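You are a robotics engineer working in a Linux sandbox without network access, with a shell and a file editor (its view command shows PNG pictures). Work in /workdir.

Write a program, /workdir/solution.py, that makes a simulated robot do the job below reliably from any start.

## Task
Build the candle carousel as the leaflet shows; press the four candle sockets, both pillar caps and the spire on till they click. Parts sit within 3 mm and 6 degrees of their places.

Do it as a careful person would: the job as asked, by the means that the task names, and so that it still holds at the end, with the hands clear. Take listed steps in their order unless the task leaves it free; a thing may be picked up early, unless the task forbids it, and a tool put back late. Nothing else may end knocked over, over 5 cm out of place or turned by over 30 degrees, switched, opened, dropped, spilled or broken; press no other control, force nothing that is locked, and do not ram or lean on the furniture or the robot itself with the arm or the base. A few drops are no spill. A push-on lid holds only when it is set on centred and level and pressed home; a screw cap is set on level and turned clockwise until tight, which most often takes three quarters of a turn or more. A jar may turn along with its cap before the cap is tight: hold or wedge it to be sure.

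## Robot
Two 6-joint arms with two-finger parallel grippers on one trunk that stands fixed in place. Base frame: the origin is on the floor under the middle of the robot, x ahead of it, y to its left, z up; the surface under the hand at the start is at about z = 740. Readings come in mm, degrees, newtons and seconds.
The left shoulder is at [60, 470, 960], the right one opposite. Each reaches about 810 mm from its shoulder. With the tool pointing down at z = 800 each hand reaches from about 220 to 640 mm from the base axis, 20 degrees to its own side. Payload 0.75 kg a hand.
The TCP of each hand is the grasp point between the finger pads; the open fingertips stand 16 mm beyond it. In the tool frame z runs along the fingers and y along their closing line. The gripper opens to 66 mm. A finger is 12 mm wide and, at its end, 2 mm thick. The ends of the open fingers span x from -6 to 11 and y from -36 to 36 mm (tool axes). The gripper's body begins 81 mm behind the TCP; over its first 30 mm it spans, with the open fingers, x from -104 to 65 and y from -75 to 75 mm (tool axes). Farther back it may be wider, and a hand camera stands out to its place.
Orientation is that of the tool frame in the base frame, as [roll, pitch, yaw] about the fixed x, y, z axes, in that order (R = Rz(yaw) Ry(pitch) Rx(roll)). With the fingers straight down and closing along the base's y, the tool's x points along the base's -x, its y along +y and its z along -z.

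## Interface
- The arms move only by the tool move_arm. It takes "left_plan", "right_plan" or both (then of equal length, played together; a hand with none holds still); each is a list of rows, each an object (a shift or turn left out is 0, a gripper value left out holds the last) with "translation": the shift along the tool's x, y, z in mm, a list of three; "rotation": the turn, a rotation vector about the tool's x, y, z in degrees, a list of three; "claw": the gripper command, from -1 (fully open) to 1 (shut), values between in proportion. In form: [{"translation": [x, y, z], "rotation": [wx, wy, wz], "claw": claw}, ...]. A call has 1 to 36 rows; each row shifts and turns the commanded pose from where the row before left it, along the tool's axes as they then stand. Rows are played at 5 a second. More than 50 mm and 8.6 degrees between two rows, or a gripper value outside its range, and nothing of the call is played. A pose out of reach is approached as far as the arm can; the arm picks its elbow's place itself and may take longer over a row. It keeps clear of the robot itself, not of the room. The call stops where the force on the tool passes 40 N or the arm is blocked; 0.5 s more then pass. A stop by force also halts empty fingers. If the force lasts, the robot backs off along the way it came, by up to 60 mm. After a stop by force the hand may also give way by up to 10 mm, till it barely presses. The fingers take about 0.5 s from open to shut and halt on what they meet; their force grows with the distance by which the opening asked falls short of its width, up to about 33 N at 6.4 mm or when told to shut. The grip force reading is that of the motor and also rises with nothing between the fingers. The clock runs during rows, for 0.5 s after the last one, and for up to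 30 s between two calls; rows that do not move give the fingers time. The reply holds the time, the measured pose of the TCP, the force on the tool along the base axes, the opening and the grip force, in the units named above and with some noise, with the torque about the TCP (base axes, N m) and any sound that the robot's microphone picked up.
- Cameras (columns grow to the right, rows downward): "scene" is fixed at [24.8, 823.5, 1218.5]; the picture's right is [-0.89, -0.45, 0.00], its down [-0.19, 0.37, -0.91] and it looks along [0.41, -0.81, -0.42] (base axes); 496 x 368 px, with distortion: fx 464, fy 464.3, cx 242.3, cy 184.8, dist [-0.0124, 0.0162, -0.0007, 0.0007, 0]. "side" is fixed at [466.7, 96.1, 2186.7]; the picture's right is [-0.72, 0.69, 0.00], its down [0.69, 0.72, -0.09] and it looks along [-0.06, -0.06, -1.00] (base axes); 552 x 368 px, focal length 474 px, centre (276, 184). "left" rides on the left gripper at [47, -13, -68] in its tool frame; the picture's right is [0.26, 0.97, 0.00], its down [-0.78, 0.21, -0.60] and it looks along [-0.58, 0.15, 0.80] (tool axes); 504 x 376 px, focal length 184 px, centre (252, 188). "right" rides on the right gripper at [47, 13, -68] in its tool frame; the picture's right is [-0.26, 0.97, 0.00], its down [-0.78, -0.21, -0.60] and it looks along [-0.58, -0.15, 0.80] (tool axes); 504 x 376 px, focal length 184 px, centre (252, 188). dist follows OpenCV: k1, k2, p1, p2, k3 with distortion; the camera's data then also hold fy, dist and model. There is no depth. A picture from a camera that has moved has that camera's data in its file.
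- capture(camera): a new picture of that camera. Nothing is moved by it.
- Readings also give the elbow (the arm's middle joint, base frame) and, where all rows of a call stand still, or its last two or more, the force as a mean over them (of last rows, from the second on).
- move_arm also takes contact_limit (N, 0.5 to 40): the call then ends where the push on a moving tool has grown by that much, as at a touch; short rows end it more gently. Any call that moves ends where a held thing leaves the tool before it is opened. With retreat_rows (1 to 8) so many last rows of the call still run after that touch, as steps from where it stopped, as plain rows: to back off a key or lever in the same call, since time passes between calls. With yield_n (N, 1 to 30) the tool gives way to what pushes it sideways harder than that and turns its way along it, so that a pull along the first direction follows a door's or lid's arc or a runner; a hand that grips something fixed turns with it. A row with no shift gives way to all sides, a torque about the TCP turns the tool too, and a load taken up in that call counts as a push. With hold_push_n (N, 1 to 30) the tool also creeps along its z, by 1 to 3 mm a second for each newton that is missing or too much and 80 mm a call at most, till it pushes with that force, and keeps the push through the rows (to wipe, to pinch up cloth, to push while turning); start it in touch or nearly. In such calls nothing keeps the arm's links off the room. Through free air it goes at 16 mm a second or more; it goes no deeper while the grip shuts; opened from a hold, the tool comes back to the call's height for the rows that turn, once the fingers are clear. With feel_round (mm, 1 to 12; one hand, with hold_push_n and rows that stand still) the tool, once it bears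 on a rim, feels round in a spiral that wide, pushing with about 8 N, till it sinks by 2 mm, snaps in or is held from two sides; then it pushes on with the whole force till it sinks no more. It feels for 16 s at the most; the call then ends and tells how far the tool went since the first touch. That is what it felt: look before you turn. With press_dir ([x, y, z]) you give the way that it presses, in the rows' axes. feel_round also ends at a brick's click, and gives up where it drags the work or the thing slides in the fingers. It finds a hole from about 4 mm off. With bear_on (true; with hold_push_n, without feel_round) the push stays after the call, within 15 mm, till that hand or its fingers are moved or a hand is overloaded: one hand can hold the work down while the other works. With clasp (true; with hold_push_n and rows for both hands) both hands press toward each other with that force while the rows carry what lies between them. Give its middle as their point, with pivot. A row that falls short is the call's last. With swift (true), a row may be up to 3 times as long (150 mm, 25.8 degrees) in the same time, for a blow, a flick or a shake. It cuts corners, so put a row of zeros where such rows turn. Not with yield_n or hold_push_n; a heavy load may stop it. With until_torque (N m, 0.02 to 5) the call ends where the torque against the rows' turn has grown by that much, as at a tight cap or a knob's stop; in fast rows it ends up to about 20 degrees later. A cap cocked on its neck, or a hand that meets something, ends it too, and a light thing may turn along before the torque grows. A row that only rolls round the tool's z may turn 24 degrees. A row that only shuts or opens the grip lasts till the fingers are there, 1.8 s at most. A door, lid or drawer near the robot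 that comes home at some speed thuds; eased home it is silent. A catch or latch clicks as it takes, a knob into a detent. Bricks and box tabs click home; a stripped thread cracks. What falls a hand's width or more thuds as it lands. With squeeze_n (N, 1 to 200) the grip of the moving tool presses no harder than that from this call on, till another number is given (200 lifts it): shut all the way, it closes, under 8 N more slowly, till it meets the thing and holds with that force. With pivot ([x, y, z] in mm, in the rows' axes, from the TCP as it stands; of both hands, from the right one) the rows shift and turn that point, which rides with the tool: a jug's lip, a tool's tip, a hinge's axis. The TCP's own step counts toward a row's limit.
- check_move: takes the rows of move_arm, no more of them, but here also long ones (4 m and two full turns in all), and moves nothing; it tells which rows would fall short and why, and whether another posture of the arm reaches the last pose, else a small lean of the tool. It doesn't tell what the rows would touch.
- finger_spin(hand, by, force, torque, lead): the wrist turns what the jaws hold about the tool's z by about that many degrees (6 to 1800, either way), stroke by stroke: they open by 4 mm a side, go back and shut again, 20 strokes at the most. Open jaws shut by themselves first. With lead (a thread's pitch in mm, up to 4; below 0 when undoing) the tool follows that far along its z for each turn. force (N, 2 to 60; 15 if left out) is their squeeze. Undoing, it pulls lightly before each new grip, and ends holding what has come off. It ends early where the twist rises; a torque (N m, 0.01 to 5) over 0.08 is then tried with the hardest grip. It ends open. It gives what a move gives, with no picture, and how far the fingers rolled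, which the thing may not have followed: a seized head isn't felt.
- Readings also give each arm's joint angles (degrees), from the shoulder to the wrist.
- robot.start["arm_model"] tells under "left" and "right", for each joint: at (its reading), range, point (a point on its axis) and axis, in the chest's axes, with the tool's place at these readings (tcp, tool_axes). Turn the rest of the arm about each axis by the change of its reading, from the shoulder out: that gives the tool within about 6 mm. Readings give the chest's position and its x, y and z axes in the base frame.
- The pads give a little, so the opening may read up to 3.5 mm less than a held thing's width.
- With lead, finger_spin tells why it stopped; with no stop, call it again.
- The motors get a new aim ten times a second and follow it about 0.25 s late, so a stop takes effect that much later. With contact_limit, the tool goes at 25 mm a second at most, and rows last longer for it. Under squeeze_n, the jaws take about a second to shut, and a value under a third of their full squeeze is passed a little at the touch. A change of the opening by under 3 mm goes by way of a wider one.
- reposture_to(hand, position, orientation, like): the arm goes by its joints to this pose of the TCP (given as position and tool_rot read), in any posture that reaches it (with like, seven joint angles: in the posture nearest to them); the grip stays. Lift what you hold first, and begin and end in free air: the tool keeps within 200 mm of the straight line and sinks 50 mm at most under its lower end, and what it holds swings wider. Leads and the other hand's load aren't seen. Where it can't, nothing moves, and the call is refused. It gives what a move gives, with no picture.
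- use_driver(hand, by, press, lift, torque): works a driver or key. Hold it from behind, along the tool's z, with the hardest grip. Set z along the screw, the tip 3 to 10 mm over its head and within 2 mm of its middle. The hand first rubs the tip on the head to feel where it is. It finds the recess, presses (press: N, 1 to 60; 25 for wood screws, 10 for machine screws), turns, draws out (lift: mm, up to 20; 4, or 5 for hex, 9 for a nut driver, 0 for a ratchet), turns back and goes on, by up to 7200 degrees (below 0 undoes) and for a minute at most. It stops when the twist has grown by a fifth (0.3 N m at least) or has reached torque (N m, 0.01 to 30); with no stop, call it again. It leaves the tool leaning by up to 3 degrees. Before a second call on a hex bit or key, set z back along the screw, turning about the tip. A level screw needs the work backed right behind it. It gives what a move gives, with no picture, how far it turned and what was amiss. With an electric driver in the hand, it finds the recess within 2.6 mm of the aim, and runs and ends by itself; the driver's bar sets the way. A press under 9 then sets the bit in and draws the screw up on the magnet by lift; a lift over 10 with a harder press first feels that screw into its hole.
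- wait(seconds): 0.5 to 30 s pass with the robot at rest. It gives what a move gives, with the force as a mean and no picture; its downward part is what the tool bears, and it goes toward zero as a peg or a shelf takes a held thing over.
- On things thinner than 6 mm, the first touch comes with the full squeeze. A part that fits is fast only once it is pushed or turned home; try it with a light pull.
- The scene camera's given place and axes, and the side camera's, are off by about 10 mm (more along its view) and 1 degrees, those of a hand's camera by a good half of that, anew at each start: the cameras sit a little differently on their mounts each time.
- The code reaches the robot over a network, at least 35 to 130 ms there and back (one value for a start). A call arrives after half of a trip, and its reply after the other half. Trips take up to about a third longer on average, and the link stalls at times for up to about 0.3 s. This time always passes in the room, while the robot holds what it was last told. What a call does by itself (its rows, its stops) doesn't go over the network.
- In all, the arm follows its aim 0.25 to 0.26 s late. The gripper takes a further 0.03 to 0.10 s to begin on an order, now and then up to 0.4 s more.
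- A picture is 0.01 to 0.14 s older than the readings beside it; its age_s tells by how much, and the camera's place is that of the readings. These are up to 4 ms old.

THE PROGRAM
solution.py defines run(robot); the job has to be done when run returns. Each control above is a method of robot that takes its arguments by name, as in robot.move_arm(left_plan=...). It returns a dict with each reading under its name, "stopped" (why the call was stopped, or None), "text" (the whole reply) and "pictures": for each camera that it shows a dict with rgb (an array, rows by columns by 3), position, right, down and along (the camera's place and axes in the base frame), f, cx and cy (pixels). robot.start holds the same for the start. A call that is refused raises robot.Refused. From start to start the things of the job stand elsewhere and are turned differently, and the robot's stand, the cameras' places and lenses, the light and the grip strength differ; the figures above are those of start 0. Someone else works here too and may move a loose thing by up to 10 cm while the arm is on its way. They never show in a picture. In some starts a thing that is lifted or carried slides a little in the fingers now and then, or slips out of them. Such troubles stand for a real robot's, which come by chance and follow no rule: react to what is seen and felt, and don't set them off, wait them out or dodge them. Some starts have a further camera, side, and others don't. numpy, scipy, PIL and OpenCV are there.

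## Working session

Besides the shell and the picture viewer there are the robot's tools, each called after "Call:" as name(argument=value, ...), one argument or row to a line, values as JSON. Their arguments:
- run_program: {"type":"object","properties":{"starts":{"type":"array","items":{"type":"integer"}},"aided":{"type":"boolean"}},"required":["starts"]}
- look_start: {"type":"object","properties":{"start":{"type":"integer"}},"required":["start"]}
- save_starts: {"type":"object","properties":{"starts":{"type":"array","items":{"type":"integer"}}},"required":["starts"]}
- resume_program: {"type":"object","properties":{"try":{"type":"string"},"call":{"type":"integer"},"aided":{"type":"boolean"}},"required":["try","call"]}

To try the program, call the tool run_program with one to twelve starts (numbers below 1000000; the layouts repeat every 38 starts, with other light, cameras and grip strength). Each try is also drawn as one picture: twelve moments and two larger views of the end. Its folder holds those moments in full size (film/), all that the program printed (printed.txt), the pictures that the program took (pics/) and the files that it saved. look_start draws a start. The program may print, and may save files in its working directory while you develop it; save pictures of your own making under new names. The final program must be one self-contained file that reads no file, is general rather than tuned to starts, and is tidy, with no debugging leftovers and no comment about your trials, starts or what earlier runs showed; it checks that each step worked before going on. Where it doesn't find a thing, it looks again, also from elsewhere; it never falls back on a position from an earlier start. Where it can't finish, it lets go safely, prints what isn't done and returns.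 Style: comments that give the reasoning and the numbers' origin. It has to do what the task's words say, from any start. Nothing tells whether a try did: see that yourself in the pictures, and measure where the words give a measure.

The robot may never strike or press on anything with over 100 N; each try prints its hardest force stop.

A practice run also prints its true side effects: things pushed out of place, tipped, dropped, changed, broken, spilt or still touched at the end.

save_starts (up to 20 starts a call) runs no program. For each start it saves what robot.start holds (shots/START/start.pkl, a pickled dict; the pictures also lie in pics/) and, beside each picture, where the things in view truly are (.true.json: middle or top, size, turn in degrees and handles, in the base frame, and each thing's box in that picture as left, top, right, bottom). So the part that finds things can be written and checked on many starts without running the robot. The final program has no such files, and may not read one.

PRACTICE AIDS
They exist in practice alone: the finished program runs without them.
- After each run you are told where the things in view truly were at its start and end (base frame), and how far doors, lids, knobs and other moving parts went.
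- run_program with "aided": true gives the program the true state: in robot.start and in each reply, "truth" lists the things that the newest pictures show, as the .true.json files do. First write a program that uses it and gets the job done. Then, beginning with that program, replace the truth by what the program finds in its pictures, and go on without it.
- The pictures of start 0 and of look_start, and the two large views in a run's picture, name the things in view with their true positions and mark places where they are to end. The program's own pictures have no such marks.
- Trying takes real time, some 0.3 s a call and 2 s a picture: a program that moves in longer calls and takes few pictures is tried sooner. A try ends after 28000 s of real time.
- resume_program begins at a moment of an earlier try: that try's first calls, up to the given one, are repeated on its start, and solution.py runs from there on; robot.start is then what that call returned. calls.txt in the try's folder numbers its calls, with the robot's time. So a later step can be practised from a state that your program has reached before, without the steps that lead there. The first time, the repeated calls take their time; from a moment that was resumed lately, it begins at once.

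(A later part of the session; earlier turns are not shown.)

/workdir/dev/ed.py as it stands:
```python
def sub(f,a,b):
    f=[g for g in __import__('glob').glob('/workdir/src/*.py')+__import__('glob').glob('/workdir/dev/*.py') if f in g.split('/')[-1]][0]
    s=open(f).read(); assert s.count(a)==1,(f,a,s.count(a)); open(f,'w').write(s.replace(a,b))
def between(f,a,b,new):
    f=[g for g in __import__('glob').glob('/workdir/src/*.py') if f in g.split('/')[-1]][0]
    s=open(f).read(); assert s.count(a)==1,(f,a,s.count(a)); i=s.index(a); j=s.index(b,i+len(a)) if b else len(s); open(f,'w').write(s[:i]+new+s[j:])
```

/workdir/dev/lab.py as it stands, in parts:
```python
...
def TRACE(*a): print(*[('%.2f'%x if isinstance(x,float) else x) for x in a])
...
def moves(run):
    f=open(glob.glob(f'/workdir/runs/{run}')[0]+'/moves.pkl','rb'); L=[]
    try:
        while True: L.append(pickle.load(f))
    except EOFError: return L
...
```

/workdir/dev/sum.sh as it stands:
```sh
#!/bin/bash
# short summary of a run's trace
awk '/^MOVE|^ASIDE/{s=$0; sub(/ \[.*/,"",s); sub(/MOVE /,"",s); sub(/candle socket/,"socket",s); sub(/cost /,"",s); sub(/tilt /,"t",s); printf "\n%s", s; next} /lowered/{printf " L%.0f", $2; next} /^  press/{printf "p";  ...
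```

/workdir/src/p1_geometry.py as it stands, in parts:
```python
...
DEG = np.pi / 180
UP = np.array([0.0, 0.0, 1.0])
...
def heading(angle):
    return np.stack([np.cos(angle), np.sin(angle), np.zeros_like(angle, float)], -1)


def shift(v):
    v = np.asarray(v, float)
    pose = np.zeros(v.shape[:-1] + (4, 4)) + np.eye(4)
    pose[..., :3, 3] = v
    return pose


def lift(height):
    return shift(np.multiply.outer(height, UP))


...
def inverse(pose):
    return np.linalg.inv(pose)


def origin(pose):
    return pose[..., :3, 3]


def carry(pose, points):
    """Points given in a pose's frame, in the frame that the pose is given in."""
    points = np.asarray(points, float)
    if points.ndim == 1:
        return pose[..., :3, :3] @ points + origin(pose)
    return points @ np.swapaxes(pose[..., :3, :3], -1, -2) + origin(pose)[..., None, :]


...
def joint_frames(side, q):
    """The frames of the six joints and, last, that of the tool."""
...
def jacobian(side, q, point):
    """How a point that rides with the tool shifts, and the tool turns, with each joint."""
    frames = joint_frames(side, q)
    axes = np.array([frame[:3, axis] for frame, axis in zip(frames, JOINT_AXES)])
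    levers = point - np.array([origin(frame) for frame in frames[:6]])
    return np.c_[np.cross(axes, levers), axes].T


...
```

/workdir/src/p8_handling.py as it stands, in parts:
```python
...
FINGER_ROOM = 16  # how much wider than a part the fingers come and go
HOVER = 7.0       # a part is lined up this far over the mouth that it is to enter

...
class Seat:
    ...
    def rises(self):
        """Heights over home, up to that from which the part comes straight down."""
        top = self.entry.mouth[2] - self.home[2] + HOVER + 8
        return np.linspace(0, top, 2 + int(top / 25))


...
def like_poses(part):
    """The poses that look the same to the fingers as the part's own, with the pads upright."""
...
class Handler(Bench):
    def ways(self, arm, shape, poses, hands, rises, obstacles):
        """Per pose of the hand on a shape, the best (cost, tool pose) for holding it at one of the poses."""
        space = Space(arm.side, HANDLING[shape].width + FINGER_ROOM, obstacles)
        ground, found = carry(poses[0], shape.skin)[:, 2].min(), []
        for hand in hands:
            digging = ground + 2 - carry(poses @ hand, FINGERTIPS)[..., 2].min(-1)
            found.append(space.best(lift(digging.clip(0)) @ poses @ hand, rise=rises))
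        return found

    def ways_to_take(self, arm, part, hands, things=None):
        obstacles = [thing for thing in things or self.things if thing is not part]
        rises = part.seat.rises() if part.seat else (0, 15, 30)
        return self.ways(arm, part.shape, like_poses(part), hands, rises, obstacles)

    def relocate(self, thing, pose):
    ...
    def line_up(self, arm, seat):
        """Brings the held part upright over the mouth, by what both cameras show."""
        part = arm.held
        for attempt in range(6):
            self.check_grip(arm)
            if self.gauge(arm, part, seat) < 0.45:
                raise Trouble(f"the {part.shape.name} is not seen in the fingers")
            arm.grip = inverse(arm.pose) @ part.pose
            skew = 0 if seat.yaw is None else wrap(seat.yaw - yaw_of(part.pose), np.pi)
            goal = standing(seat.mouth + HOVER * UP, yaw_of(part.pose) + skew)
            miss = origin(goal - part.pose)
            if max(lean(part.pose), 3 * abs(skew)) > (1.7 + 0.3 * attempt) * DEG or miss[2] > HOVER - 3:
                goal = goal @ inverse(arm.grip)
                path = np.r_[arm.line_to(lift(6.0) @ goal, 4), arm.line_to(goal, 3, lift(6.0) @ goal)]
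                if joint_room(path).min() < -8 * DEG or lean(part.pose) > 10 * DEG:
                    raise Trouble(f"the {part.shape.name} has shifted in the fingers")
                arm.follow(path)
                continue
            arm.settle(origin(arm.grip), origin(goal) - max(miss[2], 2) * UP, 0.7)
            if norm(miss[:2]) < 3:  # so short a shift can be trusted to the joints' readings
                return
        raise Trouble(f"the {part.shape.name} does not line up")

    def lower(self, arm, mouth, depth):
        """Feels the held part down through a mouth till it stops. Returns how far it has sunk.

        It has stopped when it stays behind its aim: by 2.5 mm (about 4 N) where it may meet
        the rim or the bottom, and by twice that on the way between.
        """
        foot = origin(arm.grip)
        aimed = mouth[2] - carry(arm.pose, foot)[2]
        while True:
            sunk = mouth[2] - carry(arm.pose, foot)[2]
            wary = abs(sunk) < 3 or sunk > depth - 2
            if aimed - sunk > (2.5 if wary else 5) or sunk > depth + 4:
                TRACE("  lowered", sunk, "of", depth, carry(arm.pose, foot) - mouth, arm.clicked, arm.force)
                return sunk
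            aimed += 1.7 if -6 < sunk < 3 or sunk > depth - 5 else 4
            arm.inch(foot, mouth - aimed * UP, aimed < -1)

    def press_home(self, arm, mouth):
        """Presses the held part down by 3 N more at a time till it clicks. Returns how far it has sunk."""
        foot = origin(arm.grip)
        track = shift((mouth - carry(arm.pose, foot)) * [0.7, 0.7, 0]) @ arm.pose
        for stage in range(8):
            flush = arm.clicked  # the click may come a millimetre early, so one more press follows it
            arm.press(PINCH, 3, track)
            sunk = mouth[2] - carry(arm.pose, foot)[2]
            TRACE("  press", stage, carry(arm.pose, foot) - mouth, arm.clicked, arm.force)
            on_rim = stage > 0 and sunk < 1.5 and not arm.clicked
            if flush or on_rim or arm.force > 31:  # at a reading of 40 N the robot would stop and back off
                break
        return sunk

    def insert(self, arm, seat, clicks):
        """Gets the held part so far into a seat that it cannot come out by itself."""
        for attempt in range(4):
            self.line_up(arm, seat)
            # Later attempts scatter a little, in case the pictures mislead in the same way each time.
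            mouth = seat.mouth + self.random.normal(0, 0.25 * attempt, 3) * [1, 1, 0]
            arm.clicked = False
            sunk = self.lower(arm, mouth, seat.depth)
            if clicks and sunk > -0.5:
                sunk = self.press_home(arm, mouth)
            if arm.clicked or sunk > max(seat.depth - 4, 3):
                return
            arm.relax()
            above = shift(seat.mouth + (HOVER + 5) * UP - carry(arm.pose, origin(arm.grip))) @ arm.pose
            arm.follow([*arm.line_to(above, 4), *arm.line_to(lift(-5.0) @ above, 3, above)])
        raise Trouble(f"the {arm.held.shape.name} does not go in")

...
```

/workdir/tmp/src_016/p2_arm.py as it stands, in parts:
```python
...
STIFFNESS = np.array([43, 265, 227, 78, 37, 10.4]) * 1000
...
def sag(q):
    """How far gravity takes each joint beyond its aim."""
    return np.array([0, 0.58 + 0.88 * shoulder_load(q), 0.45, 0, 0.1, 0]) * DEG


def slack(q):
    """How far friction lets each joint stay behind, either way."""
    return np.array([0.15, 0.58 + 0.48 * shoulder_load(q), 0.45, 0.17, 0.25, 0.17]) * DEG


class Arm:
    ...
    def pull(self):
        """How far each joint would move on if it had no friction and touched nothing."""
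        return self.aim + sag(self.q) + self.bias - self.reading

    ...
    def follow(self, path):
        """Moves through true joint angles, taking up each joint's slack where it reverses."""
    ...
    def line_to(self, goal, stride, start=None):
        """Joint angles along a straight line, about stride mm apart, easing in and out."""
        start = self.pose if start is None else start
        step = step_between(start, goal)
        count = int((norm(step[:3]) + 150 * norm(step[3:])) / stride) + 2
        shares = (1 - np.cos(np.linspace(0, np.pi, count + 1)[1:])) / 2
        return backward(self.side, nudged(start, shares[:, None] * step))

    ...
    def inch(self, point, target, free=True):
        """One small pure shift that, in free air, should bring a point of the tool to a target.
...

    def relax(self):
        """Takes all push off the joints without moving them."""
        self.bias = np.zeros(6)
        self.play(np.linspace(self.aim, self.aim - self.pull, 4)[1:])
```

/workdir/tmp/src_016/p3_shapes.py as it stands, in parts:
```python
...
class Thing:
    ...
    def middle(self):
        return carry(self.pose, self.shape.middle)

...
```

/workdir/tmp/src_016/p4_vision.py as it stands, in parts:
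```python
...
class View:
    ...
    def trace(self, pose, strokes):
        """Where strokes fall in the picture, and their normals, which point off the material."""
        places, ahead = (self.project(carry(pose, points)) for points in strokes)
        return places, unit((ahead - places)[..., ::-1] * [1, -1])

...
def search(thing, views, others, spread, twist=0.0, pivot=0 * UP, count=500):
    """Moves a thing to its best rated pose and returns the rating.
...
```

```bash
cd /workdir && cat > tmp/st.py <<'EOF'
import re,glob,sys,numpy as np
np.set_printoptions(precision=1,suppress=True,linewidth=200)
vec=lambda s:[np.array(x.split(),float) for x in re.findall(r'\[([-\d. ]+)\]',s)]
R=[]
for f in sorted(glob.glob(f'/workdir/runs/{sys.argv[1]}/trace.txt')):
    name=None; I=[]
    for l in open(f):
        if l.startswith('MOVE'):
            name,side=re.match(r'MOVE (.*) (left|right)',l).groups(); m=vec(l)[1]; d=m[:2]-[60,470 if side=='left' else -470]; rad=np.hypot(*d); d/=rad; M=np.array([d,[-d[1],d[0]]]); tilt=re.search(r'tilt (\d+)',l)[1]
        elif l.startswith('ASIDE'): name=None
        elif 'inch' in l: I.append(vec(l))
        elif 'lowered' in l and name:
            p=vec(l)[0]; dep=float(l.split()[3]); P=[p]
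            for w,s,mi in I[::-1]:
                P.append(P[-1]-(w-mi))
            P=np.array(P[::-1]); P[:,:2]=P[:,:2]@M.T
            R.append((f.split('/')[-2][9:],name,side,tilt,rad,dep,P)); I=[]
        elif 'gauge' in l or 'travel' in l: I=[]
for r,name,side,tilt,rad,dep,P in R:
    if name==sys.argv[2]:
        k=np.flatnonzero(P[:,2]>0)[-1]; print(r,side[0],tilt,'%.0f'%rad,'OK  ' if -P[-1,2]>dep-4 else 'FAIL',*[p for p in P[max(k-1,0):k+5]])
EOF
python tmp/st.py "016*" pillar
```

```text
101 r 54 707 FAIL [ 1.6 -0.1  3.7] [ 2.2 -0.6  2.4] [ 1.3 -0.1 -0.4] [ 1.3 -0.5 -1.1] [ 2.3 -0.3 -1.4]
101 r 54 707 FAIL [0.2 0.1 2.3] [ 0.3 -0.4  1.1] [ 0.7 -0.7 -1. ] [ 0.6 -0.5 -1.3]
101 r 54 707 FAIL [0.  1.1 2. ] [0.8 1.2 1.9]
101 r 54 707 FAIL [ 0.8 -0.8  4.5] [ 1.6 -0.6  1.3] [-0.5 -0.8 -0.9] [ 0.5 -0.8 -1.3] [ 1.8 -0.1 -1.2]
101 r 54 707 FAIL [-0.6  0.8  0.4] [-0.4  0.7  0.5] [ 1.7  0.3 -0.9] [ 0.5  0.2 -1.5] [ 1.   0.1 -1.4]
101 r 54 707 FAIL [-1.1 -0.4  3.5] [-0.6 -0.1  2.6] [ 0.4 -0.5 -0.3] [-0.1 -0.6 -2.3] [-0.1 -0.5 -2.4] [ 0.5 -0.4 -2.5]
101 r 54 707 FAIL [ 0.1 -0.1  2.9] [ 0.1 -0.4  2. ] [ 0.6 -0.3 -2. ] [ 0.5 -0.5 -2. ] [ 0.5 -0.5 -2.1] [ 2.8  0.1 -2.5]
101 r 54 707 FAIL [-0.1 -1.3  2.9] [ 1.1 -1.3  3.4] [ 0.1 -0.4 -0.3] [ 0.6  0.1 -0.8] [ 2.3 -0.1 -2.4] [ 1.3 -0.1 -2.5]
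101 r 54 707 OK   [0.8 0.1 2.9] [0.8 0.1 2.9] [-1.2  0.1 -1.3] [-0.2 -0.1 -2.3] [-0.3  0.  -3.7] [-0.6  0.  -8.3]
101 r 46 599 OK   [-0.5 -0.5  2.9] [-0.6 -0.6  1.6] [-0.6 -0.7 -0.4] [-0.1 -0.4 -1.3] [ 0.   0.1 -2.6] [-0.   0.4 -5.1]
109 r 38 633 FAIL [-0.1  0.4  2.8] [0.2 0.5 0.8] [ 0.6  0.3 -1.6] [ 0.7  0.2 -1.7]
109 r 38 633 FAIL [ 0.3 -0.   2.7] [0.2 0.  2.6]
109 r 38 633 FAIL [0.3 1.3 5. ] [ 1.  -0.3  5. ] [ 0.  -0.4 -0.7] [ 0.5 -0.2 -0.4] [ 0.2 -0.3 -0.3] [ 1.   0.2 -0.3]
109 r 38 633 FAIL [0.1 0.6 2.6] [-0.4  0.4  0.4] [-0.5  0.3 -1.8] [-0.1 -0.1 -2.3] [ 1.  -0.8 -2.4]
109 r 38 633 FAIL [0.3 0.1 2.4] [0.7 0.2 2. ] [ 0.1  0.1 -1.2] [ 0.8  0.2 -1.5] [ 0.9  0.1 -2. ] [ 0.8 -0.1 -2.1]
109 r 38 633 FAIL [-0.2 -0.4  1.6] [ 0.6 -0.   0.6] [ 1.1 -0.1 -1.1] [ 1.3 -0.2 -1.6]
109 r 38 633 FAIL [0.9 0.4 2.1] [0.4 0.5 0.8] [ 0.   0.6 -1.2] [-0.2  0.1 -2.1] [ 0.4 -0.1 -2.3]
109 r 38 633 FAIL [ 0.  -0.4  1.8] [1.  0.1 0.6] [ 0.8 -0.5 -0.2] [ 0.8 -0.6 -2. ] [ 0.4 -0.9 -2.7]
109 r 38 633 OK   [ 0.  -0.2  1.6] [ 0.3 -0.2  1.7] [-0.5 -0.3 -1.3] [ 0.  -0.4 -2.1] [ 0.3 -0.1 -4.3] [ 0.4  0.1 -8.7]
109 r 22 525 OK   [-0.1 -0.2  0.1] [ 0.6 -0.3  0.2] [ 0.3  0.1 -3.1] [ 0.4  0.3 -5.8] [  0.8  -0.1 -10.1] [  1.   -0.  -11.4]
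76 r 38 654 OK   [ 0.8 -0.1  6.5] [ 1.3 -0.6  4.3] [-0.8 -0.7 -0.5] [-0.1 -0.6 -1.8] [-0.3 -0.6 -2. ] [-0.1  0.  -4.8]
76 r 22 574 FAIL [ 0.5 -0.2  0.8] [ 1.2 -0.2  0.8] [ 1.6 -0.  -0.4] [ 2.4 -0.2 -1.5]
76 r 22 574 OK   [ 0.1 -0.4  1.9] [ 0.1 -0.4  1.9] [-0.  -0.8 -0.5] [ 0.9 -0.6 -2. ] [ 0.9 -0.6 -2.3] [ 1.1 -0.9 -4.8]
78 r 38 643 OK   [-0.   0.6  5. ] [0.6 0.9 4.9] [-0.7  0.5 -0.5] [-0.5  0.5 -0.4] [ 0.   0.4 -0.4] [ 0.1 -0.3 -4.9]
78 r 22 534 OK   [ 0.2 -0.6  2.9] [ 0.2 -0.7  1.2] [ 0.  -0.6 -0.7] [ 0.8 -0.4 -1.6] [ 0.7 -0.2 -2.8] [ 0.4 -0.2 -6. ]
79 r 54 696 FAIL [-0.1 -0.1  2.7] [-0.2 -0.   1.1] [ 0.1 -0.2 -1.5] [ 0.6 -0.1 -1.6]
79 r 54 696 FAIL [-0.2 -0.2  3.1] [0.4 0.1 2.2]
79 r 54 696 FAIL [0.2 0.7 3.6] [1.6 0.7 2.8]
79 r 54 696 OK   [-0.4 -0.4  2.3] [-0.3 -0.2  1.9] [-0.4 -0.2 -0.2] [-0.5 -0.  -2.5] [-0.5 -0.1 -3.9] [-0.  -0.1 -7.3]
79 r 22 567 OK   [ 0.3 -0.1  3.1] [ 0.4 -0.3  1.7] [ 0.8 -0.1 -1. ] [-0.  -0.3 -2.3] [ 0.3 -0.3 -4.1] [ 0.3 -0.4 -8.5]
81 r 46 682 FAIL [ 0.1 -0.3  4.8] [ 0.1 -0.3  4.3] [-0.8  0.3 -1.1] [ 0.1  0.6 -0.7] [ 0.8  0.3 -1.6] [ 0.9  0.1 -1.7]
81 r 46 682 FAIL [-0.4 -0.3  3.5] [0.1 0.2 2.8] [ 0.3 -0.7 -0.6] [-0.  -0.6 -1.8] [ 0.4 -0.5 -1.9] [ 1.1 -0.5 -2.1]
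81 r 46 682 FAIL [ 0.3 -0.2  1.1] [ 0.1 -0.2  0.6] [ 0.4  0.3 -1.1] [ 0.1  0.1 -2.5] [ 0.5 -0.  -2.5]
81 r 46 682 FAIL [0.2 1.1 0.8] [ 0.8 -0.1  0.7] [ 1.5 -1.4 -2.4] [ 1.5 -1.5 -2.5] [ 2.2 -2.  -2.7]
81 r 46 682 FAIL [ 0.9 -0.2  1.6] [ 0.8 -0.2  1.5]
81 r 46 682 FAIL [0.  0.5 0.5] [0.2 0.6 0.5] [ 1.   0.5 -2. ] [ 1.5  0.2 -2.1]
81 r 46 682 FAIL [0.9 0.4 2.1] [1.4 0.1 0.6] [ 1.5  0.1 -0.8] [ 1.7  0.  -0.9]
81 r 46 682 FAIL [ 0.6 -0.7  3.5] [ 1.6 -0.5  1.1]
81 r 46 682 OK   [-0.1 -0.1  5. ] [-0.7 -0.1  2.9] [-0.4 -0.4 -0.9] [ 0.1 -0.3 -0.8] [-0.   0.  -3.8] [ 0.7  0.3 -7.5]
81 r 22 580 OK   [0.9 0.4 3.7] [1.  0.4 0.9] [ 0.1 -0.9 -1.2] [ 0.3 -0.6 -1.6] [ 0.9 -0.4 -2.8] [ 0.7 -0.4 -4.2]
90 r 54 700 OK   [0.9 0.  3.7] [ 0.1 -0.1  1.5] [-0.1  0.1 -1.8] [ 0.1  0.1 -1.7] [ 0.  -0.2 -3.3] [ 0.1 -0.4 -8.6]
90 r 22 591 FAIL [-0.1  0.4  0.4] [0.9 0.4 0.4] [ 1.4 -0.  -1.7] [ 2.3  0.1 -2.1]
90 r 22 591 OK   [-0.8 -0.1  0.7] [ 0.  -0.   0.8] [ 0.   0.1 -2.8] [ 0.1 -0.  -2.9] [ 0.1 -0.2 -6.3] [ -0.1  -0.1 -12.5]
96 r 30 648 OK   [ 0.6 -1.3  2.1] [ 0.1 -0.3  0.6] [-0.2 -0.2 -2.8] [ 0.1 -0.1 -3.3] [-0.4 -0.2 -7.6] [ -0.   -0.3 -12.6]
96 r 30 604 FAIL [0.6 0.6 4.2] [-0.1  0.6  0.9] [ 0.6  0.6 -0.8] [ 1.3  0.4 -0.7] [ 2.3  0.3 -1.7] [ 3.2  0.1 -2.2]
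96 r 30 604 OK   [0.6 0.1 4.9] [-0.3 -0.1  1.5] [-0.1 -0.2 -1.2] [ 0.5 -0.3 -1.1] [ 0.4 -0.6 -2. ] [ 0.1  0.  -6.6]
```

```bash
cd /workdir && for n in candle tree bush "cross bar" turntable "candle socket"; do echo == $n; python tmp/st.py "016*" "$n" | grep FAIL | cut -c1-150; done; cat >> tmp/st.py <<'EOF'
if sys.argv[2]=='all':
  for n in sorted({r[1] for r in R}):
    X=[(P[np.flatnonzero(P[:,2]>0)[-1]][:2],P[np.flatnonzero(P[:,2]<-3.2)[0]][:2]) for r,name,side,tilt,rad,dep,P in R if name==n and P[-1,2]<-3.3]
    print(n,len(X),sum(r[1]==n for r in R),'pre',np.mean(X,0)[0],np.std(X,0)[0],'in',np.mean(X,0)[1],np.std(X,0)[1])
EOF
python tmp/st.py "016*" all
```

```text
== candle
101 r 38 662 FAIL [1.  0.3 1.8] [1.7 0.7 0.4]
101 r 38 662 FAIL [ 0.9 -0.1  5.4] [ 1.4 -0.4  3.3] [ 0.7 -0.1 -0.3] [ 0.6 -0.5 -1.3] [ 0.7 -0.5 -1.7] [ 1.2 -0.6 -2.1]
101 r 38 662 FAIL [1.  0.4 2.7] [0.8 0.3 1.5] [ 0.4 -0.1 -0.8] [ 0.7  0.  -2.4] [ 1.2 -0.1 -2.7]
101 r 38 662 FAIL [-0.6  1.   1.2] [0.  1.1 1.4] [ 0.9  0.3 -0.5] [ 1.2  0.1 -0.4] [ 2.4  0.4 -0.6]
101 l 46 639 FAIL [1.  0.  2.6] [ 0.3 -0.1  0.9] [ 0.7  0.5 -0.5] [ 1.   0.4 -1.2]
109 l 30 607 FAIL [-1.1 -0.2  3.7] [ 1.5 -0.6  0.4] [ 1.3 -0.4 -1.3] [ 1.4 -0.5 -1.3] [ 1.5 -0.3 -1.4]
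78 l 12 585 FAIL [-0.  -0.2  1.7] [ 0.7 -0.2  1.2]
78 l 12 585 FAIL [0.6 0.1 2.8] [ 2.4 -0.1  2.2]
79 l 22 607 FAIL [ 1.1 -0.6  1.4] [ 2.9 -0.6  0.1]
96 l 0 561 FAIL [0.4 0.2 4. ] [0.2 0.2 3.8] [ 0.9  0.1 -1.1] [-0.2  0.2 -1. ] [-0.3  0.3 -1. ] [ 0.5  0.2 -1.1]
== tree
101 r 46 621 FAIL [0.6 0.  0.3] [1.1 0.2 0.6] [ 1.8  0.7 -0.1]
78 r 46 556 FAIL [0.2 0.5 2.8] [0.6 0.5 1.6] [ 0.4  0.4 -0.8] [ 0.8  0.3 -0.7] [ 1.1  0.1 -1.6]
79 r 38 599 FAIL [ 0.8 -0.1  2.9] [ 0.6 -0.1  2.8]
81 r 46 599 FAIL [0.  0.1 2.6] [ 0.8 -0.3  1.7] [ 1.3 -0.  -0.1] [ 1.2  0.1 -0.5] [ 1.1  0.  -0.6]
81 r 46 599 FAIL [ 0.6 -0.7  0.5] [ 0.8 -0.8  0.6] [ 1.  -0.2 -0.6]
81 r 46 599 FAIL [0.1 0.2 4.3] [0.8 0.6 1.7] [ 0.3  0.1 -0.6] [ 0.4  0.  -0.7] [ 0.6  0.  -0.7]
== bush
101 r 30 650 FAIL [-0.5 -0.5  1.3] [ 0.1 -0.4  1.5] [ 0.2 -0.4 -0.9] [ 1.3 -0.2 -0.5] [ 1.1 -0.4 -1.6] [ 1.1 -0.5 -1.6]
79 r 22 630 FAIL [-0.3  0.4  0.6] [1.5 0.2 0.8] [ 1.7 -0.1 -1.7] [ 1.5 -0.3 -2. ] [ 1.5 -0.3 -2.1]
96 r 22 622 FAIL [ 0.9 -0.5  3.5] [ 1.1 -0.7  2.3] [ 1.2 -0.6 -0.1] [ 1.1 -0.4 -1.5] [ 1.2 -0.5 -1.6]
== cross bar
101 r 38 651 FAIL [ 1.2 -0.3  4.4] [ 0.8 -0.3  1. ] [ 0.7 -0.5 -1. ] [ 0.8 -0.4 -1.1]
101 r 38 651 FAIL [-0.2  0.1  1.5] [-0.  -0.   1.7] [-0.2 -0.1 -0.5] [ 0.1 -0.2 -1.5] [ 0.5 -0.1 -2.7] [ 0.3 -0.  -3. ]
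76 r 38 612 FAIL [-0.1 -0.3  1. ] [-0.1 -0.1  1. ]
76 r 38 612 FAIL [-0.1 -0.2  1.9] [-0.  -0.1  0.3] [ 0.1  0.1 -0.9] [ 0.2  0.1 -2.4] [ 0.4  0.1 -3.7] [ -1.2  -0.2 -12.3]
76 r 38 612 FAIL [ 0.5 -0.1  3.7] [1.3 0.7 3. ]
76 r 38 612 FAIL [ 0.4 -0.2  1.7] [0.2 0.1 0. ] [ 1.   0.1 -0.2]
76 r 38 612 FAIL [1.  0.5 0.2] [0.8 0.3 0.2] [-0.4  0.2 -1.8] [-0.1  0.4 -2.6] [ 0.7  0.7 -2.5]
79 r 30 629 FAIL [ 1.  -0.6  3.5] [ 1.2 -0.6  1.9]
81 l 22 614 FAIL [0.8 0.3 3.5] [0.6 0.3 3. ]
== turntable
79 r 30 630 FAIL [1.  0.1 0. ] [ 2.  -0.2  0.1]
== candle socket
101 l 38 703 FAIL [ 0.1 -0.1  0.5] [ 0.9 -0.1  0.1] [ 1.1 -0.1 -1.6] [ 2.1 -0.2 -1.9]
101 l 22 640 FAIL [ 0.8 -0.3  3.1] [ 0.2 -0.3  0.1] [ 0.5 -0.3 -1.2] [ 1.1 -0.3 -1.7]
101 l 22 613 FAIL [1.8 0.3 2.5] [0.1 0.1 0.1] [ 0.2  0.  -0.3] [ 1.   0.3 -1. ] [ 1.   0.  -1.7]
101 l 12 543 FAIL [0.4 0.  3.3] [ 0.6 -0.1  1.4] [-0.1  0.1 -0. ] [ 0.1  0.1 -0.8] [-0.   0.3 -2. ]
109 r 30 577 FAIL [1.6 0.7 1.2] [1.4 0.2 0.4] [ 1.4  0.6 -0.9] [ 1.7  0.5 -2.1] [ 1.7  0.6 -2.2]
109 l 22 634 FAIL [-0.1 -0.3  2.8] [-0.1 -0.3  1.6] [-0.   0.4 -1.1] [ 0.1  0.3 -1.2] [ 0.1  0.3 -1.4]
109 l 22 607 FAIL [-0.7 -0.   2.9] [-0.4 -0.1  0.1] [-0.4  0.1 -0.7] [-0.2 -0.2 -2. ] [-0.2 -0.2 -2.1] [-0.1  0.1 -3.3]
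109 l 0 537 FAIL [ 0.1 -0.1  0.3] [ 0.2 -0.1  0.3] [-0.1 -0.  -1.2] [ 0.1  0.2 -1.8] [ 1.  -0.5 -2.2]
76 l 30 650 FAIL [-0.3 -0.5  2.9] [ 0.7 -0.7  3.1] [ 0.  -0.4 -0.8] [-0.  -0.4 -1.3] [ 1.  -0.4 -2.5] [ 1.3 -0.4 -2.8]
76 l 12 580 FAIL [-0.7  0.4  2. ] [-0.6  0.4  0.2] [ 0.3  0.2 -0.3] [ 0.7  0.4 -1. ] [ 0.6  0.4 -2.2] [ 0.6  0.4 -2.5]
76 l 12 569 FAIL [-1.1  0.   2.7] [-0.2 -0.2  0.6] [-0.1 -0.2 -0.6] [ 0.1 -0.1 -1.3] [-0.1 -0.2 -1.9]
76 l 0 489 FAIL [ 0.4 -0.2  4.6] [0.4 0.1 3. ] [ 0.6 -0.1 -0.3] [ 0.8  0.  -1.4] [ 0.8  0.  -1.8] [ 0.5  0.1 -2.5]
78 r 30 586 FAIL [-0.1  0.3  1.3] [0.  0.2 0.6] [ 0.3  0.4 -0.6] [ 0.5  0.4 -1.2]
78 l 30 676 FAIL [ 0.2 -0.2  1.5] [-0.4 -0.2  0. ] [-0.2 -0.3 -0.6] [-0.2 -0.3 -1.3]
78 l 30 668 FAIL [-0.1  0.1  1.2] [ 1.3 -0.1  0.6] [ 1.4 -0.1 -0.8] [ 1.4 -0.1 -2.1]
78 l 12 585 FAIL [-0.6 -0.6  2.1] [-0.5  0.   0.5] [-0.4 -0.2 -0.9] [-0.3 -0.2 -1.7] [-0.3 -0.2 -2.2] [ 0.4 -0.2 -2.8]
79 r 38 612 FAIL [0.3 0.  5. ] [ 2.  -1.   3.1] [ 0.8 -0.7 -0.2] [ 0.7 -0.8 -0.5] [ 0.7 -0.5 -0.9]
79 l 22 633 FAIL [0.9 0.  1.2] [ 0.7 -0.   0.8] [ 0.2  0.1 -0.4] [ 0.4 -0.2 -1.7] [ 0.6  0.  -2.8] [ 0.4  0.  -2.8]
79 l 22 606 FAIL [-0.   0.1  0.4] [0.1 0.1 0.4] [ 0.1  0.  -1.5] [ 0.5 -0.1 -1.7] [ 2.  -0.  -2.2]
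79 l 0 535 FAIL [0.5 0.2 5.7] [1.2 0.3 5.3] [ 0.6 -0.1 -0.3] [ 0.5 -0.1 -1.1] [ 0.5 -0.1 -1.3]
81 l 38 698 FAIL [ 1.2 -0.   3.7] [1.8 0.3 0.3] [ 1.2  0.1 -0.4] [ 1.5  0.2 -1.7]
81 l 22 632 FAIL [ 0.1 -0.7  0.5] [ 1.2 -0.5  0.6] [ 1.  -0.2 -1.6] [ 1.1 -0.1 -2.1] [ 1.6 -0.2 -2.1]
81 l 22 607 FAIL [1.4 0.1 2.9] [ 1.1 -0.1  1.2] [ 0.8  0.  -0.5] [ 0.8  0.  -1.2] [ 0.6  0.1 -1.8]
81 l 0 536 FAIL [-0.6  0.7  2.4] [-0.5  0.6  0.8] [-0.2  0.1 -0.6] [-0.   0.1 -1.4] [-0.   0.1 -1.9] [ 1.5  0.1 -2.8]
90 l 38 692 FAIL [ 0.4 -0.6  1.5] [ 0.7 -0.6  1.3] [-0.1 -0.4 -0.4] [ 0.2 -0.2 -0.9] [ 0.5 -0.2 -1.6]
90 l 22 620 FAIL [ 0.2 -0.2  4.3] [ 0.1 -0.2  1.4] [ 0.7 -0.2 -0.8] [ 0.7 -0.2 -0.8] [ 0.7 -0.1 -2. ] [ 1.7  0.  -2.1]
90 l 22 612 FAIL [0.4 0.  3.4] [-0.2 -0.2  0.2] [-0.3 -0.3 -0.7] [-0.2 -0.1 -1.2] [ 0.1 -0.  -1.6]
90 l 0 531 FAIL [0.  0.8 2.8] [ 0.4 -0.1  2. ] [-0.2  0.1 -0.2] [ 0.1  0.  -1.2] [ 0.1  0.1 -1.7] [ 2.1 -0.  -2.1]
96 l 30 652 FAIL [ 1.3 -0.6  1.4] [-0.4 -0.5  0.5] [-0.5 -0.3 -0.9] [ 0.4 -0.1 -2. ] [ 0.5 -0.  -2.1]
96 l 12 598 FAIL [ 0.8 -0.1  1.8] [ 0.5 -0.1  1.3] [ 0.4 -0.2 -1.5] [ 0.4 -0.2 -1.7] [ 0.3 -0.  -2.9] [ 0.3 -0.1 -3. ]
96 l 0 496 FAIL [1.3 0.1 4. ] [-1.  -0.   0.3] [-0.4 -0.   0. ] [-0.2  0.2 -1.3] [ 0.3  0.  -1.8] [ 0.7  0.  -2.3]
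bush 8 11 pre [0.8 0.2] [1.  0.3] in [0.1 0. ] [0.3 0.2]
candle 36 46 pre [0.5 0.1] [0.6 0.4] in [ 0.2 -0. ] [0.4 0.3]
candle socket 3 32 pre [ 0.2 -0.1] [0.4 0. ] in [ 1.3 -0.1] [1.1 0.3]
cross bar 16 25 pre [ 0.5 -0. ] [0.4 0.5] in [ 0.4 -0.2] [0.6 0.4]
fan 5 5 pre [ 0.4 -0. ] [0.5 0.3] in [-0.3 -0.1] [0.3 0.2]
pillar 16 46 pre [ 0.2 -0.1] [0.5 0.4] in [ 0.2 -0.1] [0.4 0.3]
pillar cap 11 14 pre [0.4 0.2] [0.4 0.2] in [0.4 0.1] [0.4 0.5]
spire 4 6 pre [0.4 0.1] [0.4 0.2] in [0.2 0.1] [0.7 0.3]
tree 24 30 pre [ 0.3 -0. ] [0.7 0.5] in [-0.1  0.2] [0.6 0.4]
turntable 8 9 pre [0.3 0.1] [0.6 0.2] in [-0.1 -0. ] [0.7 0.2]
```

```bash
cd /workdir && cat tmp/dry.txt; cat > tmp/b1.py <<'EOF'
import sys; sys.path.insert(0,'/workdir/dev')
from lab import *
R=collections.defaultdict(list)
for r in (76,78,79,81,90,96,101,109):
    for m in moves(f'016_start{r}'):
        if m['by']=='follow':
            q=m['reading']+m['errors'][:6]
            b=m['way']*slack(q)-(m['aims'][-1]+sag(q)-m['reading'])
            R[m['by2']].append((b/DEG,m['before'][2]/DEG,q,m['way']))
for k,v in R.items():
    v=np.array(v); print(k,len(v),'mean',v[:,0].mean(0),'sd',v[:,0].std(0)); print('    after subtracting prev bias: mean',(v[:,0]-v[:,1]).mean(0),'sd',(v[:,0]-v[:,1]).std(0))
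v=np.array(R['travel']+R['line_up']+R['insert']+R['grab']); q=v[:,2]; w=v[:,3]
F=joint_frames('left',q); rad=lambda p,a: ((p-origin(F[a]))*heading(q[:,0])).sum(1)/100
for j in (1,2,4):
    y=v[:,0,j]+np.array([(sag(x)-ww*slack(x))[j] for x,ww in zip(q,w)])/DEG   # reading - aim
    feats={1:[rad(origin(F[2]),1),rad(origin(F[3]),2),rad(origin(F[6]),3)],2:[rad(origin(F[3]),2),rad(origin(F[6]),3)],4:[np.cross(origin(F[6]-F[4]),-UP)[:,None,:].__matmul__(F[4][:,:3,1:2])[:,0,0]/100]}[j]
    A=np.c_[np.ones(len(q)),np.array(feats).T]; A=np.c_[A,-A*w[:,j:j+1]]
    c=np.linalg.lstsq(A,y,rcond=None)[0]; print(j,c,'res',(y-A@c).std(),'was',np.sqrt((v[:,0,j]**2).mean()))
EOF
python tmp/b1.py
```

```text
start3 (488,12)->(452,4) y77 socR5 socL4 socL4 socL3 busR3 turR1 treL4 treR4 turn110/-109 treR4 pilR5 pilR1 canR5 canL6 canL3 canL2 barR4 capL2 capR2 fanL2 spiR3 | cpu 15 rows 960s
start7 (602,71)->(452,36) y-88 aside:tre2 aside:spi2 aside:cap2 socL4 socL3 socL2 socL2 busR2 turR1 view185/2.7 treR4 treL4 treR4 pilR5 pilR2 canL2~ canR4 canL2 canL3 canL2 barR4 capR2 capL1 fanL1 spiR3 | cpu 17 rows 1067s
start78 (563,-94)->(452,-44) y89 aside:cap2 socR3 socL3 socL3 socL2 busR2 turR1 view232/2.7 treR4 treR4 turn120/128 treR8 pilR3 pilR1 canR8 canL3 canL4 canL2 barR3 capR3 capR2 fanL2 spiR3 | cpu 15 rows 958s
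start81 (544,69)->(444,-4) y-84 aside:bar2 socL5 socL4 socL3 socL3 busR2 turR1 treL4 treR4 treR5 pilR3 pilR2 canL2~ canR3 canL3 canL4 canL3 barR7 capR4 capR7 fanL2 spiR3 | cpu 18 rows 1011s
start96 (437,83)->(412,20) y73 socL4 socL3 socL3 socL2 busR2 turR1 treL4 treR5 turn110/-106 treR7 pilR6 pilR2 canL2~ canR3 canL4 canL2 canL2 barR3 capR4 capR9 fanL2 spiR2 | cpu 18 rows 1001s
0 (442,23)->(404,20) y178 socL4 socL3 socL3 socL3 busR4 turR1 treL4 treR4 turn30/25 treR5 pilR2 pilR1 canR6 canL5 canL2 canL2 view290/0.0 barR4 capR3 capR3 fanL2 spiR3 | cpu 15 rows 923s
1 (470,-70)->(380,-4) y-87 socL3 socL3 socL3 socL3 busR4 turR1 view194/5.3 treL4 treR5 treR5 pilR4 pilR1 canL7 canL3 canL3 canL2 barR4 capL4 capL2 fanL2 spiR2 | cpu 18 rows 918s
10 (552,92)->(412,4) y-93 aside:tre1 aside:tre1 aside:cap2 socL4 socL3 socL3 socL3 busR2 turR1 treL4 treR4 treR4 pilR4 pilR2 canL2~ canR3 canL3 canL3 canL2 barR3 capR4 capR2 fanL2 spiR3 | cpu 18 rows 1051s
travel 1098 mean [ 0.   -0.01  0.02 -0.01 -0.08 -0.  ] sd [0.1  0.18 0.25 0.26 0.22 0.25]
    after subtracting prev bias: mean [ 0.   -0.01  0.02 -0.01 -0.08 -0.  ] sd [0.1  0.18 0.25 0.26 0.22 0.25]
draw_base 35 mean [ 0.92 -0.64 -0.34  0.21 -0.08  0.05] sd [1.96 0.39 0.22 0.54 0.22 0.28]
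    after subtracting prev bias: mean [ 0.28 -0.21 -0.08  0.05 -0.03  0.06] sd [0.62 0.16 0.3  0.34 0.27 0.37]
rise 357 mean [-0.01 -0.08 -0.12 -0.01  0.04 -0.  ] sd [0.08 0.21 0.29 0.31 0.25 0.31]
    after subtracting prev bias: mean [-0.01 -0.09 -0.08 -0.01  0.07  0.01] sd [0.1  0.19 0.31 0.32 0.24 0.35]
grab 172 mean [-0.    0.01 -0.05  0.01 -0.1  -0.05] sd [0.08 0.13 0.23 0.28 0.24 0.28]
    after subtracting prev bias: mean [ 0.   -0.   -0.05  0.03  0.   -0.05] sd [0.13 0.13 0.31 0.24 0.23 0.33]
line_up 173 mean [ 0.01  0.11  0.21  0.02 -0.13 -0.  ] sd [0.08 0.17 0.32 0.26 0.26 0.29]
    after subtracting prev bias: mean [-0.01 -0.02 -0.05  0.01  0.02  0.01] sd [0.13 0.22 0.37 0.3  0.34 0.35]
turn_table 8 mean [-0.13  0.   -0.01  0.09 -0.04 -0.22] sd [0.07 0.13 0.21 0.13 0.15 0.13]
    after subtracting prev bias: mean [-0.14 -0.1   0.08  0.37 -0.06 -0.24] sd [0.08 0.16 0.33 0.2  0.24 0.07]
insert 62 mean [-0.    0.07  0.29  0.11 -0.21 -0.11] sd [0.09 0.21 0.37 0.31 0.25 0.31]
    after subtracting prev bias: mean [-0.    0.07  0.29  0.11 -0.21 -0.11] sd [0.09 0.21 0.37 0.31 0.25 0.31]
1 [0.09 0.26 0.17 0.09 0.36 0.13 0.04 0.07] res 0.1342701868316124 was 0.17824522615062047
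2 [-0.05  0.17  0.04  0.34 -0.01 -0.03] res 0.2387134463640272 was 0.2818666684290853
4 [ 0.02  0.15  0.18 -0.01] res 0.2175764053027157 was 0.2495046572283081
```

```bash
cd /workdir && sleep 240; cat tmp/dry.txt | cut -c1-260 | tail -n +9
```

```text
12 (549,13)->(412,4) y-104 socL4 socL3 socL3 socL3 busR2 turR1 view194/5.3 treL4 treR4 treR5 pilR6 pilR2 canL2~ canR3 canL3 canL3 canL2 barR4 capR1 capL2 fanL2 spiR2 | cpu 16 rows 937s
11 (526,81)->(404,12) y-89 aside:cap2 aside:bar2 socL4 socL3 socL3 socL3 busR2 turR1 treL4 treR5 turn120/136 treL5 pilR4 pilR2 canL2~ canR3 canL3 canL3 canL2 barR3 capL3 capL3 fanL2 spiR2 | cpu 18 rows 1057s
13 (555,79)->(420,4) y-91 aside:tre1 aside:bus2 aside:bar2 socL4 socL3 socL3 socL2 busR2 turR1 treR4 treR4 turn120/133 treR4 pilR4 pilR2 canL2~ canR3 canL3 canL3 canL2 barL2 capR3 capL2 fanL2 spiR3 | cpu 18 rows 1087s
14 (478,30)->(460,12) y-90 aside:tre9 socL5 socL3 socL3 socL3 busR4 turR1 treL4 treR4 treR4 pilR5 pilR1 canL2~ canR3 canL3 canL4 canL3 barR6 capL2 capR2 fanL2 spiR4 | cpu 17 rows 1012s
15 (446,80)->(380,28) y-98 aside:cap2 socL4 socL4 socL4 socL4 busR2 turR1 treR4 treL4 turn30/27 treR5 pilL5 pilR1 canL9 canL3 canL3 canL3 barR4 capR3 capR2 fanL2 spiR4 | cpu 18 rows 974s
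16 (531,51)->(380,4) y3 aside:tre1 aside:tre2 socL4 socL4 socL3 socL4 busR2 turR1 treL4 treR4 treR5 pilR2 pilR1 canL2~ canR6 canL8 canL3 canL3 view308/0.0 barR4 capR2 capL2 fanL2 spiR2 | cpu 21 rows 1055s
17 (480,113)->(380,12) y-90 aside:tre2 aside:tre2 socL4 socL4 socL3 socL4 busR2 turR1 treL4 treR4 turn90/-86 treL5 pilR4 pilR1 canL2~ canR3 canL3 canL3 canL3 barR3 capR3 capR1 fanL1 spiL6 | cpu 21 rows 1050s
18 (455,124)->(428,4) y-89 aside:cap2 socL5 socL4 socL4 socL3 busR2 turR1 treL4 treL5 turn100/-98 treR5 pilR4 pilR2 canL2~ canR3 canL4 canL4 canL3 barR3 capR4 capR2 fanL2 spiR2 | cpu 20 rows 1041s
19 (412,-28)->(388,-12) y-175 socR3 socL3 socL3 socL3 busR2 turR1 view200/2.7 treR4 treR5 turn120/125 treR5 pilR2 pilR1 canR3 canR6 canL2 canL2 barR4 capR2 capR3 fanL2 spiR3 | cpu 20 rows 909s
2 (566,-95)->(460,-44) y-91 aside:cap2 socR3 socL3 socL3 socL2 busR2 turR1 treR4 treR4 turn120/127 treR8 pilR3 pilR1 canR8 canL3 canL4 canL2 barR3 capR3 capR2 fanL2 spiR3 | cpu 20 rows 959s
20 (434,87)->(420,4) y-17 aside:tre7 aside:bar2 socL4 socL3 socL3 socL3 busR2 turR1 treL4 treR4 treR5 pilR2 pilR2 canL4~ canR1 canL3 canL5 canL2 barR2~ barR6 capR2 FAIL a pillar cap is out of reach | cpu 21 rows 905s
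21 (522,83)->(380,4) y-105 aside:tre1 aside:bus2 socL4 socL3 socL3 socL2 busL2 turR1 treR4 treL4 turn50/46 treR4 pilR4 pilR1 canL2~ canR3 canL3 canL2 canL2 barR3 capR4 capR4 fanL2 spiR2 | cpu 25 rows 1070s
22 (524,35)->(444,4) y-99 socL5 socL3 socL4 socL3 busR2 turR1 treL4 treR4 treR5 pilR5 pilR1 canR8 canL5 canL3 canL2 barR5 capL4 capR2 fanL2 spiR2 | cpu 18 rows 911s
23 (508,33)->(380,4) y-97 aside:bar2 socL4 socL3 socL3 socL3 busR3 turR1 treR4 treR5 turn120/126 treR5 pilR4 pilR1 canR7 canL3 canL3 canL2 barR2 capR3 capR2 fanL2 spiR2 | cpu 19 rows 998s
24 (518,32)->(380,4) y80 aside:bar2 socL4 socL3 socL3 socL3 busR2 turR1 treR4 treR5 turn120/126 treR6~ treR4 pilR4 pilR1 canR6 canL3 canL3 canL2 barL2 capR3 capR2 fanL2 spiR3 | cpu 19 rows 999s
25 (612,89)->(460,4) y9 aside:tre2 aside:spi2 aside:cap2 socL5 socL3 socL3 socL2 busR2 turR2 treR4 turn120/-120 treR4 turn120/-120 treR4 pilR4 pilR4 canL2~ canR4 canL9 canL2 canL2 barR3 capL3 capL2 fanL2 spiL2 | cpu 17 rows 1084s
26 (546,-67)->(372,-68) y-90 aside:tre2 aside:spi2 aside:cap2 socR2 socL4 socL2 socL3 busR2 turR1 view221/2.7 treR5 treR5 turn120/123 treR8 pilR1 pilR1 canR5 canL4 canL3 canL3 barR3 capL2 capR2 fanL2 spiR2 | cpu 20 rows 1050s
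27 (573,80)->(428,-4) y177 aside:tre1 aside:tre2 socL4 socL3 socL3 socL2 busR2 turR1 treR4 treR4 turn120/132 treR7 pilR2 pilR2 canL2~ canR5 canL6 canL2 canL2 barR4 capR3 capL2 fanL2 spiR2 | cpu 21 rows 1051s
28 (474,1)->(412,4) y-92 socR3 socL3 socL3 socL3 busR2 turR1 treL4 treR4 turn120/-116 treR4 pilR4 pilR1 canR5 canL3 canL3 canL2 barR3 capL3 capR3 fanL2 spiR2 | cpu 21 rows 959s
29 (519,-67)->(428,-52) y-93 aside:cap2 socR2 socL3 socL3 socL2 busR2 turR1 treR4 treR5 turn120/129 treR5 pilR3 pilR1 canR6 canL3 canL4 canL2 barR3 capR2 capR1 fanL2 spiR2 | cpu 20 rows 963s
3 (493,9)->(452,-4) y-104 socR5 socL4 socL4 socL3 busR3 turR1 treL4 treR4 treR5 pilR5 pilR1 canR5 canL6 canL3 canL2 barR3 capL2 capR2 fanL2 spiR3 | cpu 17 rows 916s
30 (529,161)->(380,36) y-178 aside:spi2 aside:cap2 aside:cap2 socL3 socL3 socL3 socL3 busR2 turR1 treR4 treL4 treR5 pilR2 pilR2 canL6 canL5 canL2 canL2 view291/0.0 barL4 capL3 capR2 fanL1 spiL2 | cpu 18 rows 1006s
32 (538,56)->(452,4) y8 socL5 socL4 socL3 socL3 busR2 turR1 treR4 treR4 turn120/161 treR4 pilR4 pilR2 canL2~ canR4 canL8 canL2 canL2 barR4 capL3 capL3 fanL2 spiR5 | cpu 20 rows 999s
31 (569,49)->(388,12) y6 aside:tre2 aside:spi2 aside:cap2 socL3 socL3 socL3 socL2 busR2 turR1 view185/2.7 treL4 treR4 turn100/-95 treL4 pilR2 pilR2 canL2~ canR5 canL7 canL2 canL2 barR4 capR3 capR2 fanL1 spiR2 | cpu 34 rows 1096s
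33 (487,-18)->(404,-20) y-89 aside:tre1 socR3 socL3 socL2 socL2 busR2 turR1 view209/2.7 treL4 treR5 aside:pil1 treR5 pilR3 pilR1 canR8 canL3 canL3 canL2 barR3 capR3 capR4 fanL2 spiR2 | cpu 20 rows 973s
```

```bash
cd /workdir && sleep 100; cat tmp/dry.txt | cut -c1-260 | tail -n 10 | grep -c FAIL; cat > tmp/e.py <<'EOF'
import sys; sys.path.insert(0,'/workdir/dev')
from ed import *
sub('p2_','''    def relax(self):''','''    def stir(self, point, force):
        """Bears down at a point of the tool with a push that swings twice round the vertical.

        A part that friction holds on a hole's chamfer slides in once the push leans that way.
        The shoulder and the elbow keep their slack taken up; the light joints do the swinging.
        """
        play = slack(self.q) * [0, 1, 1, 0, 0, 0]
        pushes = force * (0.3 * heading(self.q[0] + np.linspace(np.pi, 5 * np.pi, 13)) - UP)
        wound = pushes @ jacobian(self.side, self.q, carry(self.pose, point))[:3] / STIFFNESS
        aims = self.aim - self.pull + self.pull.clip(-play, play) + wound
        self.play([(self.aim + aims[0]) / 2, *aims, (self.aim + aims[-1]) / 2, self.aim])

    def relax(self):''')
sub('p8','HOVER = 7.0 ','HOVER = 9.0 ')
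sub('p8','def ways(self, arm, shape, poses, hands, rises, obstacles):','def ways(self, arm, shape, poses, hands, rises, obstacles, costs=0.0):')
sub('p8','@ poses @ hand, rise=rises))','@ poses @ hand, costs, rises))')
sub('p8','''        rises = part.seat.rises() if part.seat else (0, 15, 30)
        return self.ways(arm, part.shape, like_poses(part), hands, rises, obstacles)
''','''        rises, poses = part.seat.rises() if part.seat else (0, 15, 30), like_poses(part)
        # At the very end of the reach the pads may stop 4 mm short of the part's middle.
        return self.ways(arm, part.shape, np.r_[poses, poses @ shift([-4, 0, 0])], hands, rises, obstacles,
                         np.repeat([0, 8], len(poses)))
''')
sub('p8','''                goal = goal @ inverse(arm.grip)
''','''                goal = lift(float(attempt)) @ goal @ inverse(arm.grip)  # a loaded arm tends to end low
''')
sub('p8','miss[2] > HOVER - 3:','miss[2] > HOVER - 2.5:')
sub('p8','max(miss[2], 2) * UP','max(miss[2], HOVER - 5) * UP')
between('p8','    def lower(self','    def press_home','''    def lower(self, arm, mouth, depth):
        """Feels the held part down through a mouth till it stops. Returns how far it has sunk.

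        It has stopped when it stays behind its aim: by 2.5 mm (about 4 N) where it may meet
        the rim or the bottom, and by twice that elsewhere.
        """
        foot, stirred = origin(arm.grip), False
        mouth = mouth - 0.6 * heading(arm.q[0])  # a sinking hand drifts so far away from its shoulder
        aimed = sunk = mouth[2] - carry(arm.pose, foot)[2]
        while sunk < depth + 4:
            aimed = max(aimed, sunk) + (1.7 if -6 < sunk < 3 or sunk > depth - 5 else 4)
            arm.inch(foot, mouth - aimed * UP, aimed < -1)
            before, sunk = sunk, mouth[2] - carry(arm.pose, foot)[2]
            wary = sunk < before + 0.5 and (-1.2 < sunk < 3 or sunk > depth - 1.2)
            if aimed - sunk > (2.5 if wary else 5):
                if stirred or not -0.5 < sunk < min(3.5, depth - 2.5):
                    break
                TRACE("  stir", carry(arm.pose, foot) - mouth)
                arm.stir(foot, 5)
                stirred, sunk = True, mouth[2] - carry(arm.pose, foot)[2]
                TRACE("  stirred", carry(arm.pose, foot) - mouth)
                if aimed - sunk > 2.5:
                    break
        TRACE("  lowered", sunk, "of", depth, carry(arm.pose, foot) - mouth, arm.clicked, arm.force)
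        return sunk

''')
sub('p8','''            arm.clicked = False
''','''            arm.clicked, upright = False, arm.pose
''')
sub('p8','''- carry(arm.pose, origin(arm.grip))) @ arm.pose
            arm.follow([*arm.line_to(above''','''- carry(upright, origin(arm.grip))) @ upright
            arm.follow([*arm.line_to(above''')
EOF
python tmp/e.py; sed -i 's|/^  press/{printf "p"; next}|/^  press/{printf "p"; next} /^  stir /{printf " s"; next}|' dev/sum.sh; grep -n "HOVER" src/*.py
```

```text
0
src/p8_handling.py:10:HOVER = 9.0       # a part is lined up this far over the mouth that it is to enter
src/p8_handling.py:64:        top = self.entry.mouth[2] - self.home[2] + HOVER + 8
src/p8_handling.py:248:        points = np.concatenate([mouth + ring(6, z, 4) for mouth in mouths for z in (1, HOVER, HOVER + 10)])
src/p8_handling.py:290:            goal = standing(seat.mouth + HOVER * UP, yaw_of(part.pose) + skew)
src/p8_handling.py:292:            if max(lean(part.pose), 3 * abs(skew)) > (1.7 + 0.3 * attempt) * DEG or miss[2] > HOVER - 2.5:
src/p8_handling.py:299:            arm.settle(origin(arm.grip), origin(goal) - max(miss[2], HOVER - 5) * UP, 0.7)
src/p8_handling.py:357:            above = shift(seat.mouth + (HOVER + 5) * UP - carry(upright, origin(arm.grip))) @ upright
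src/p8_handling.py:375:        self.travel(arm, shift(seat.entry.mouth + HOVER * UP - seat.home) @ pose, 8)
```

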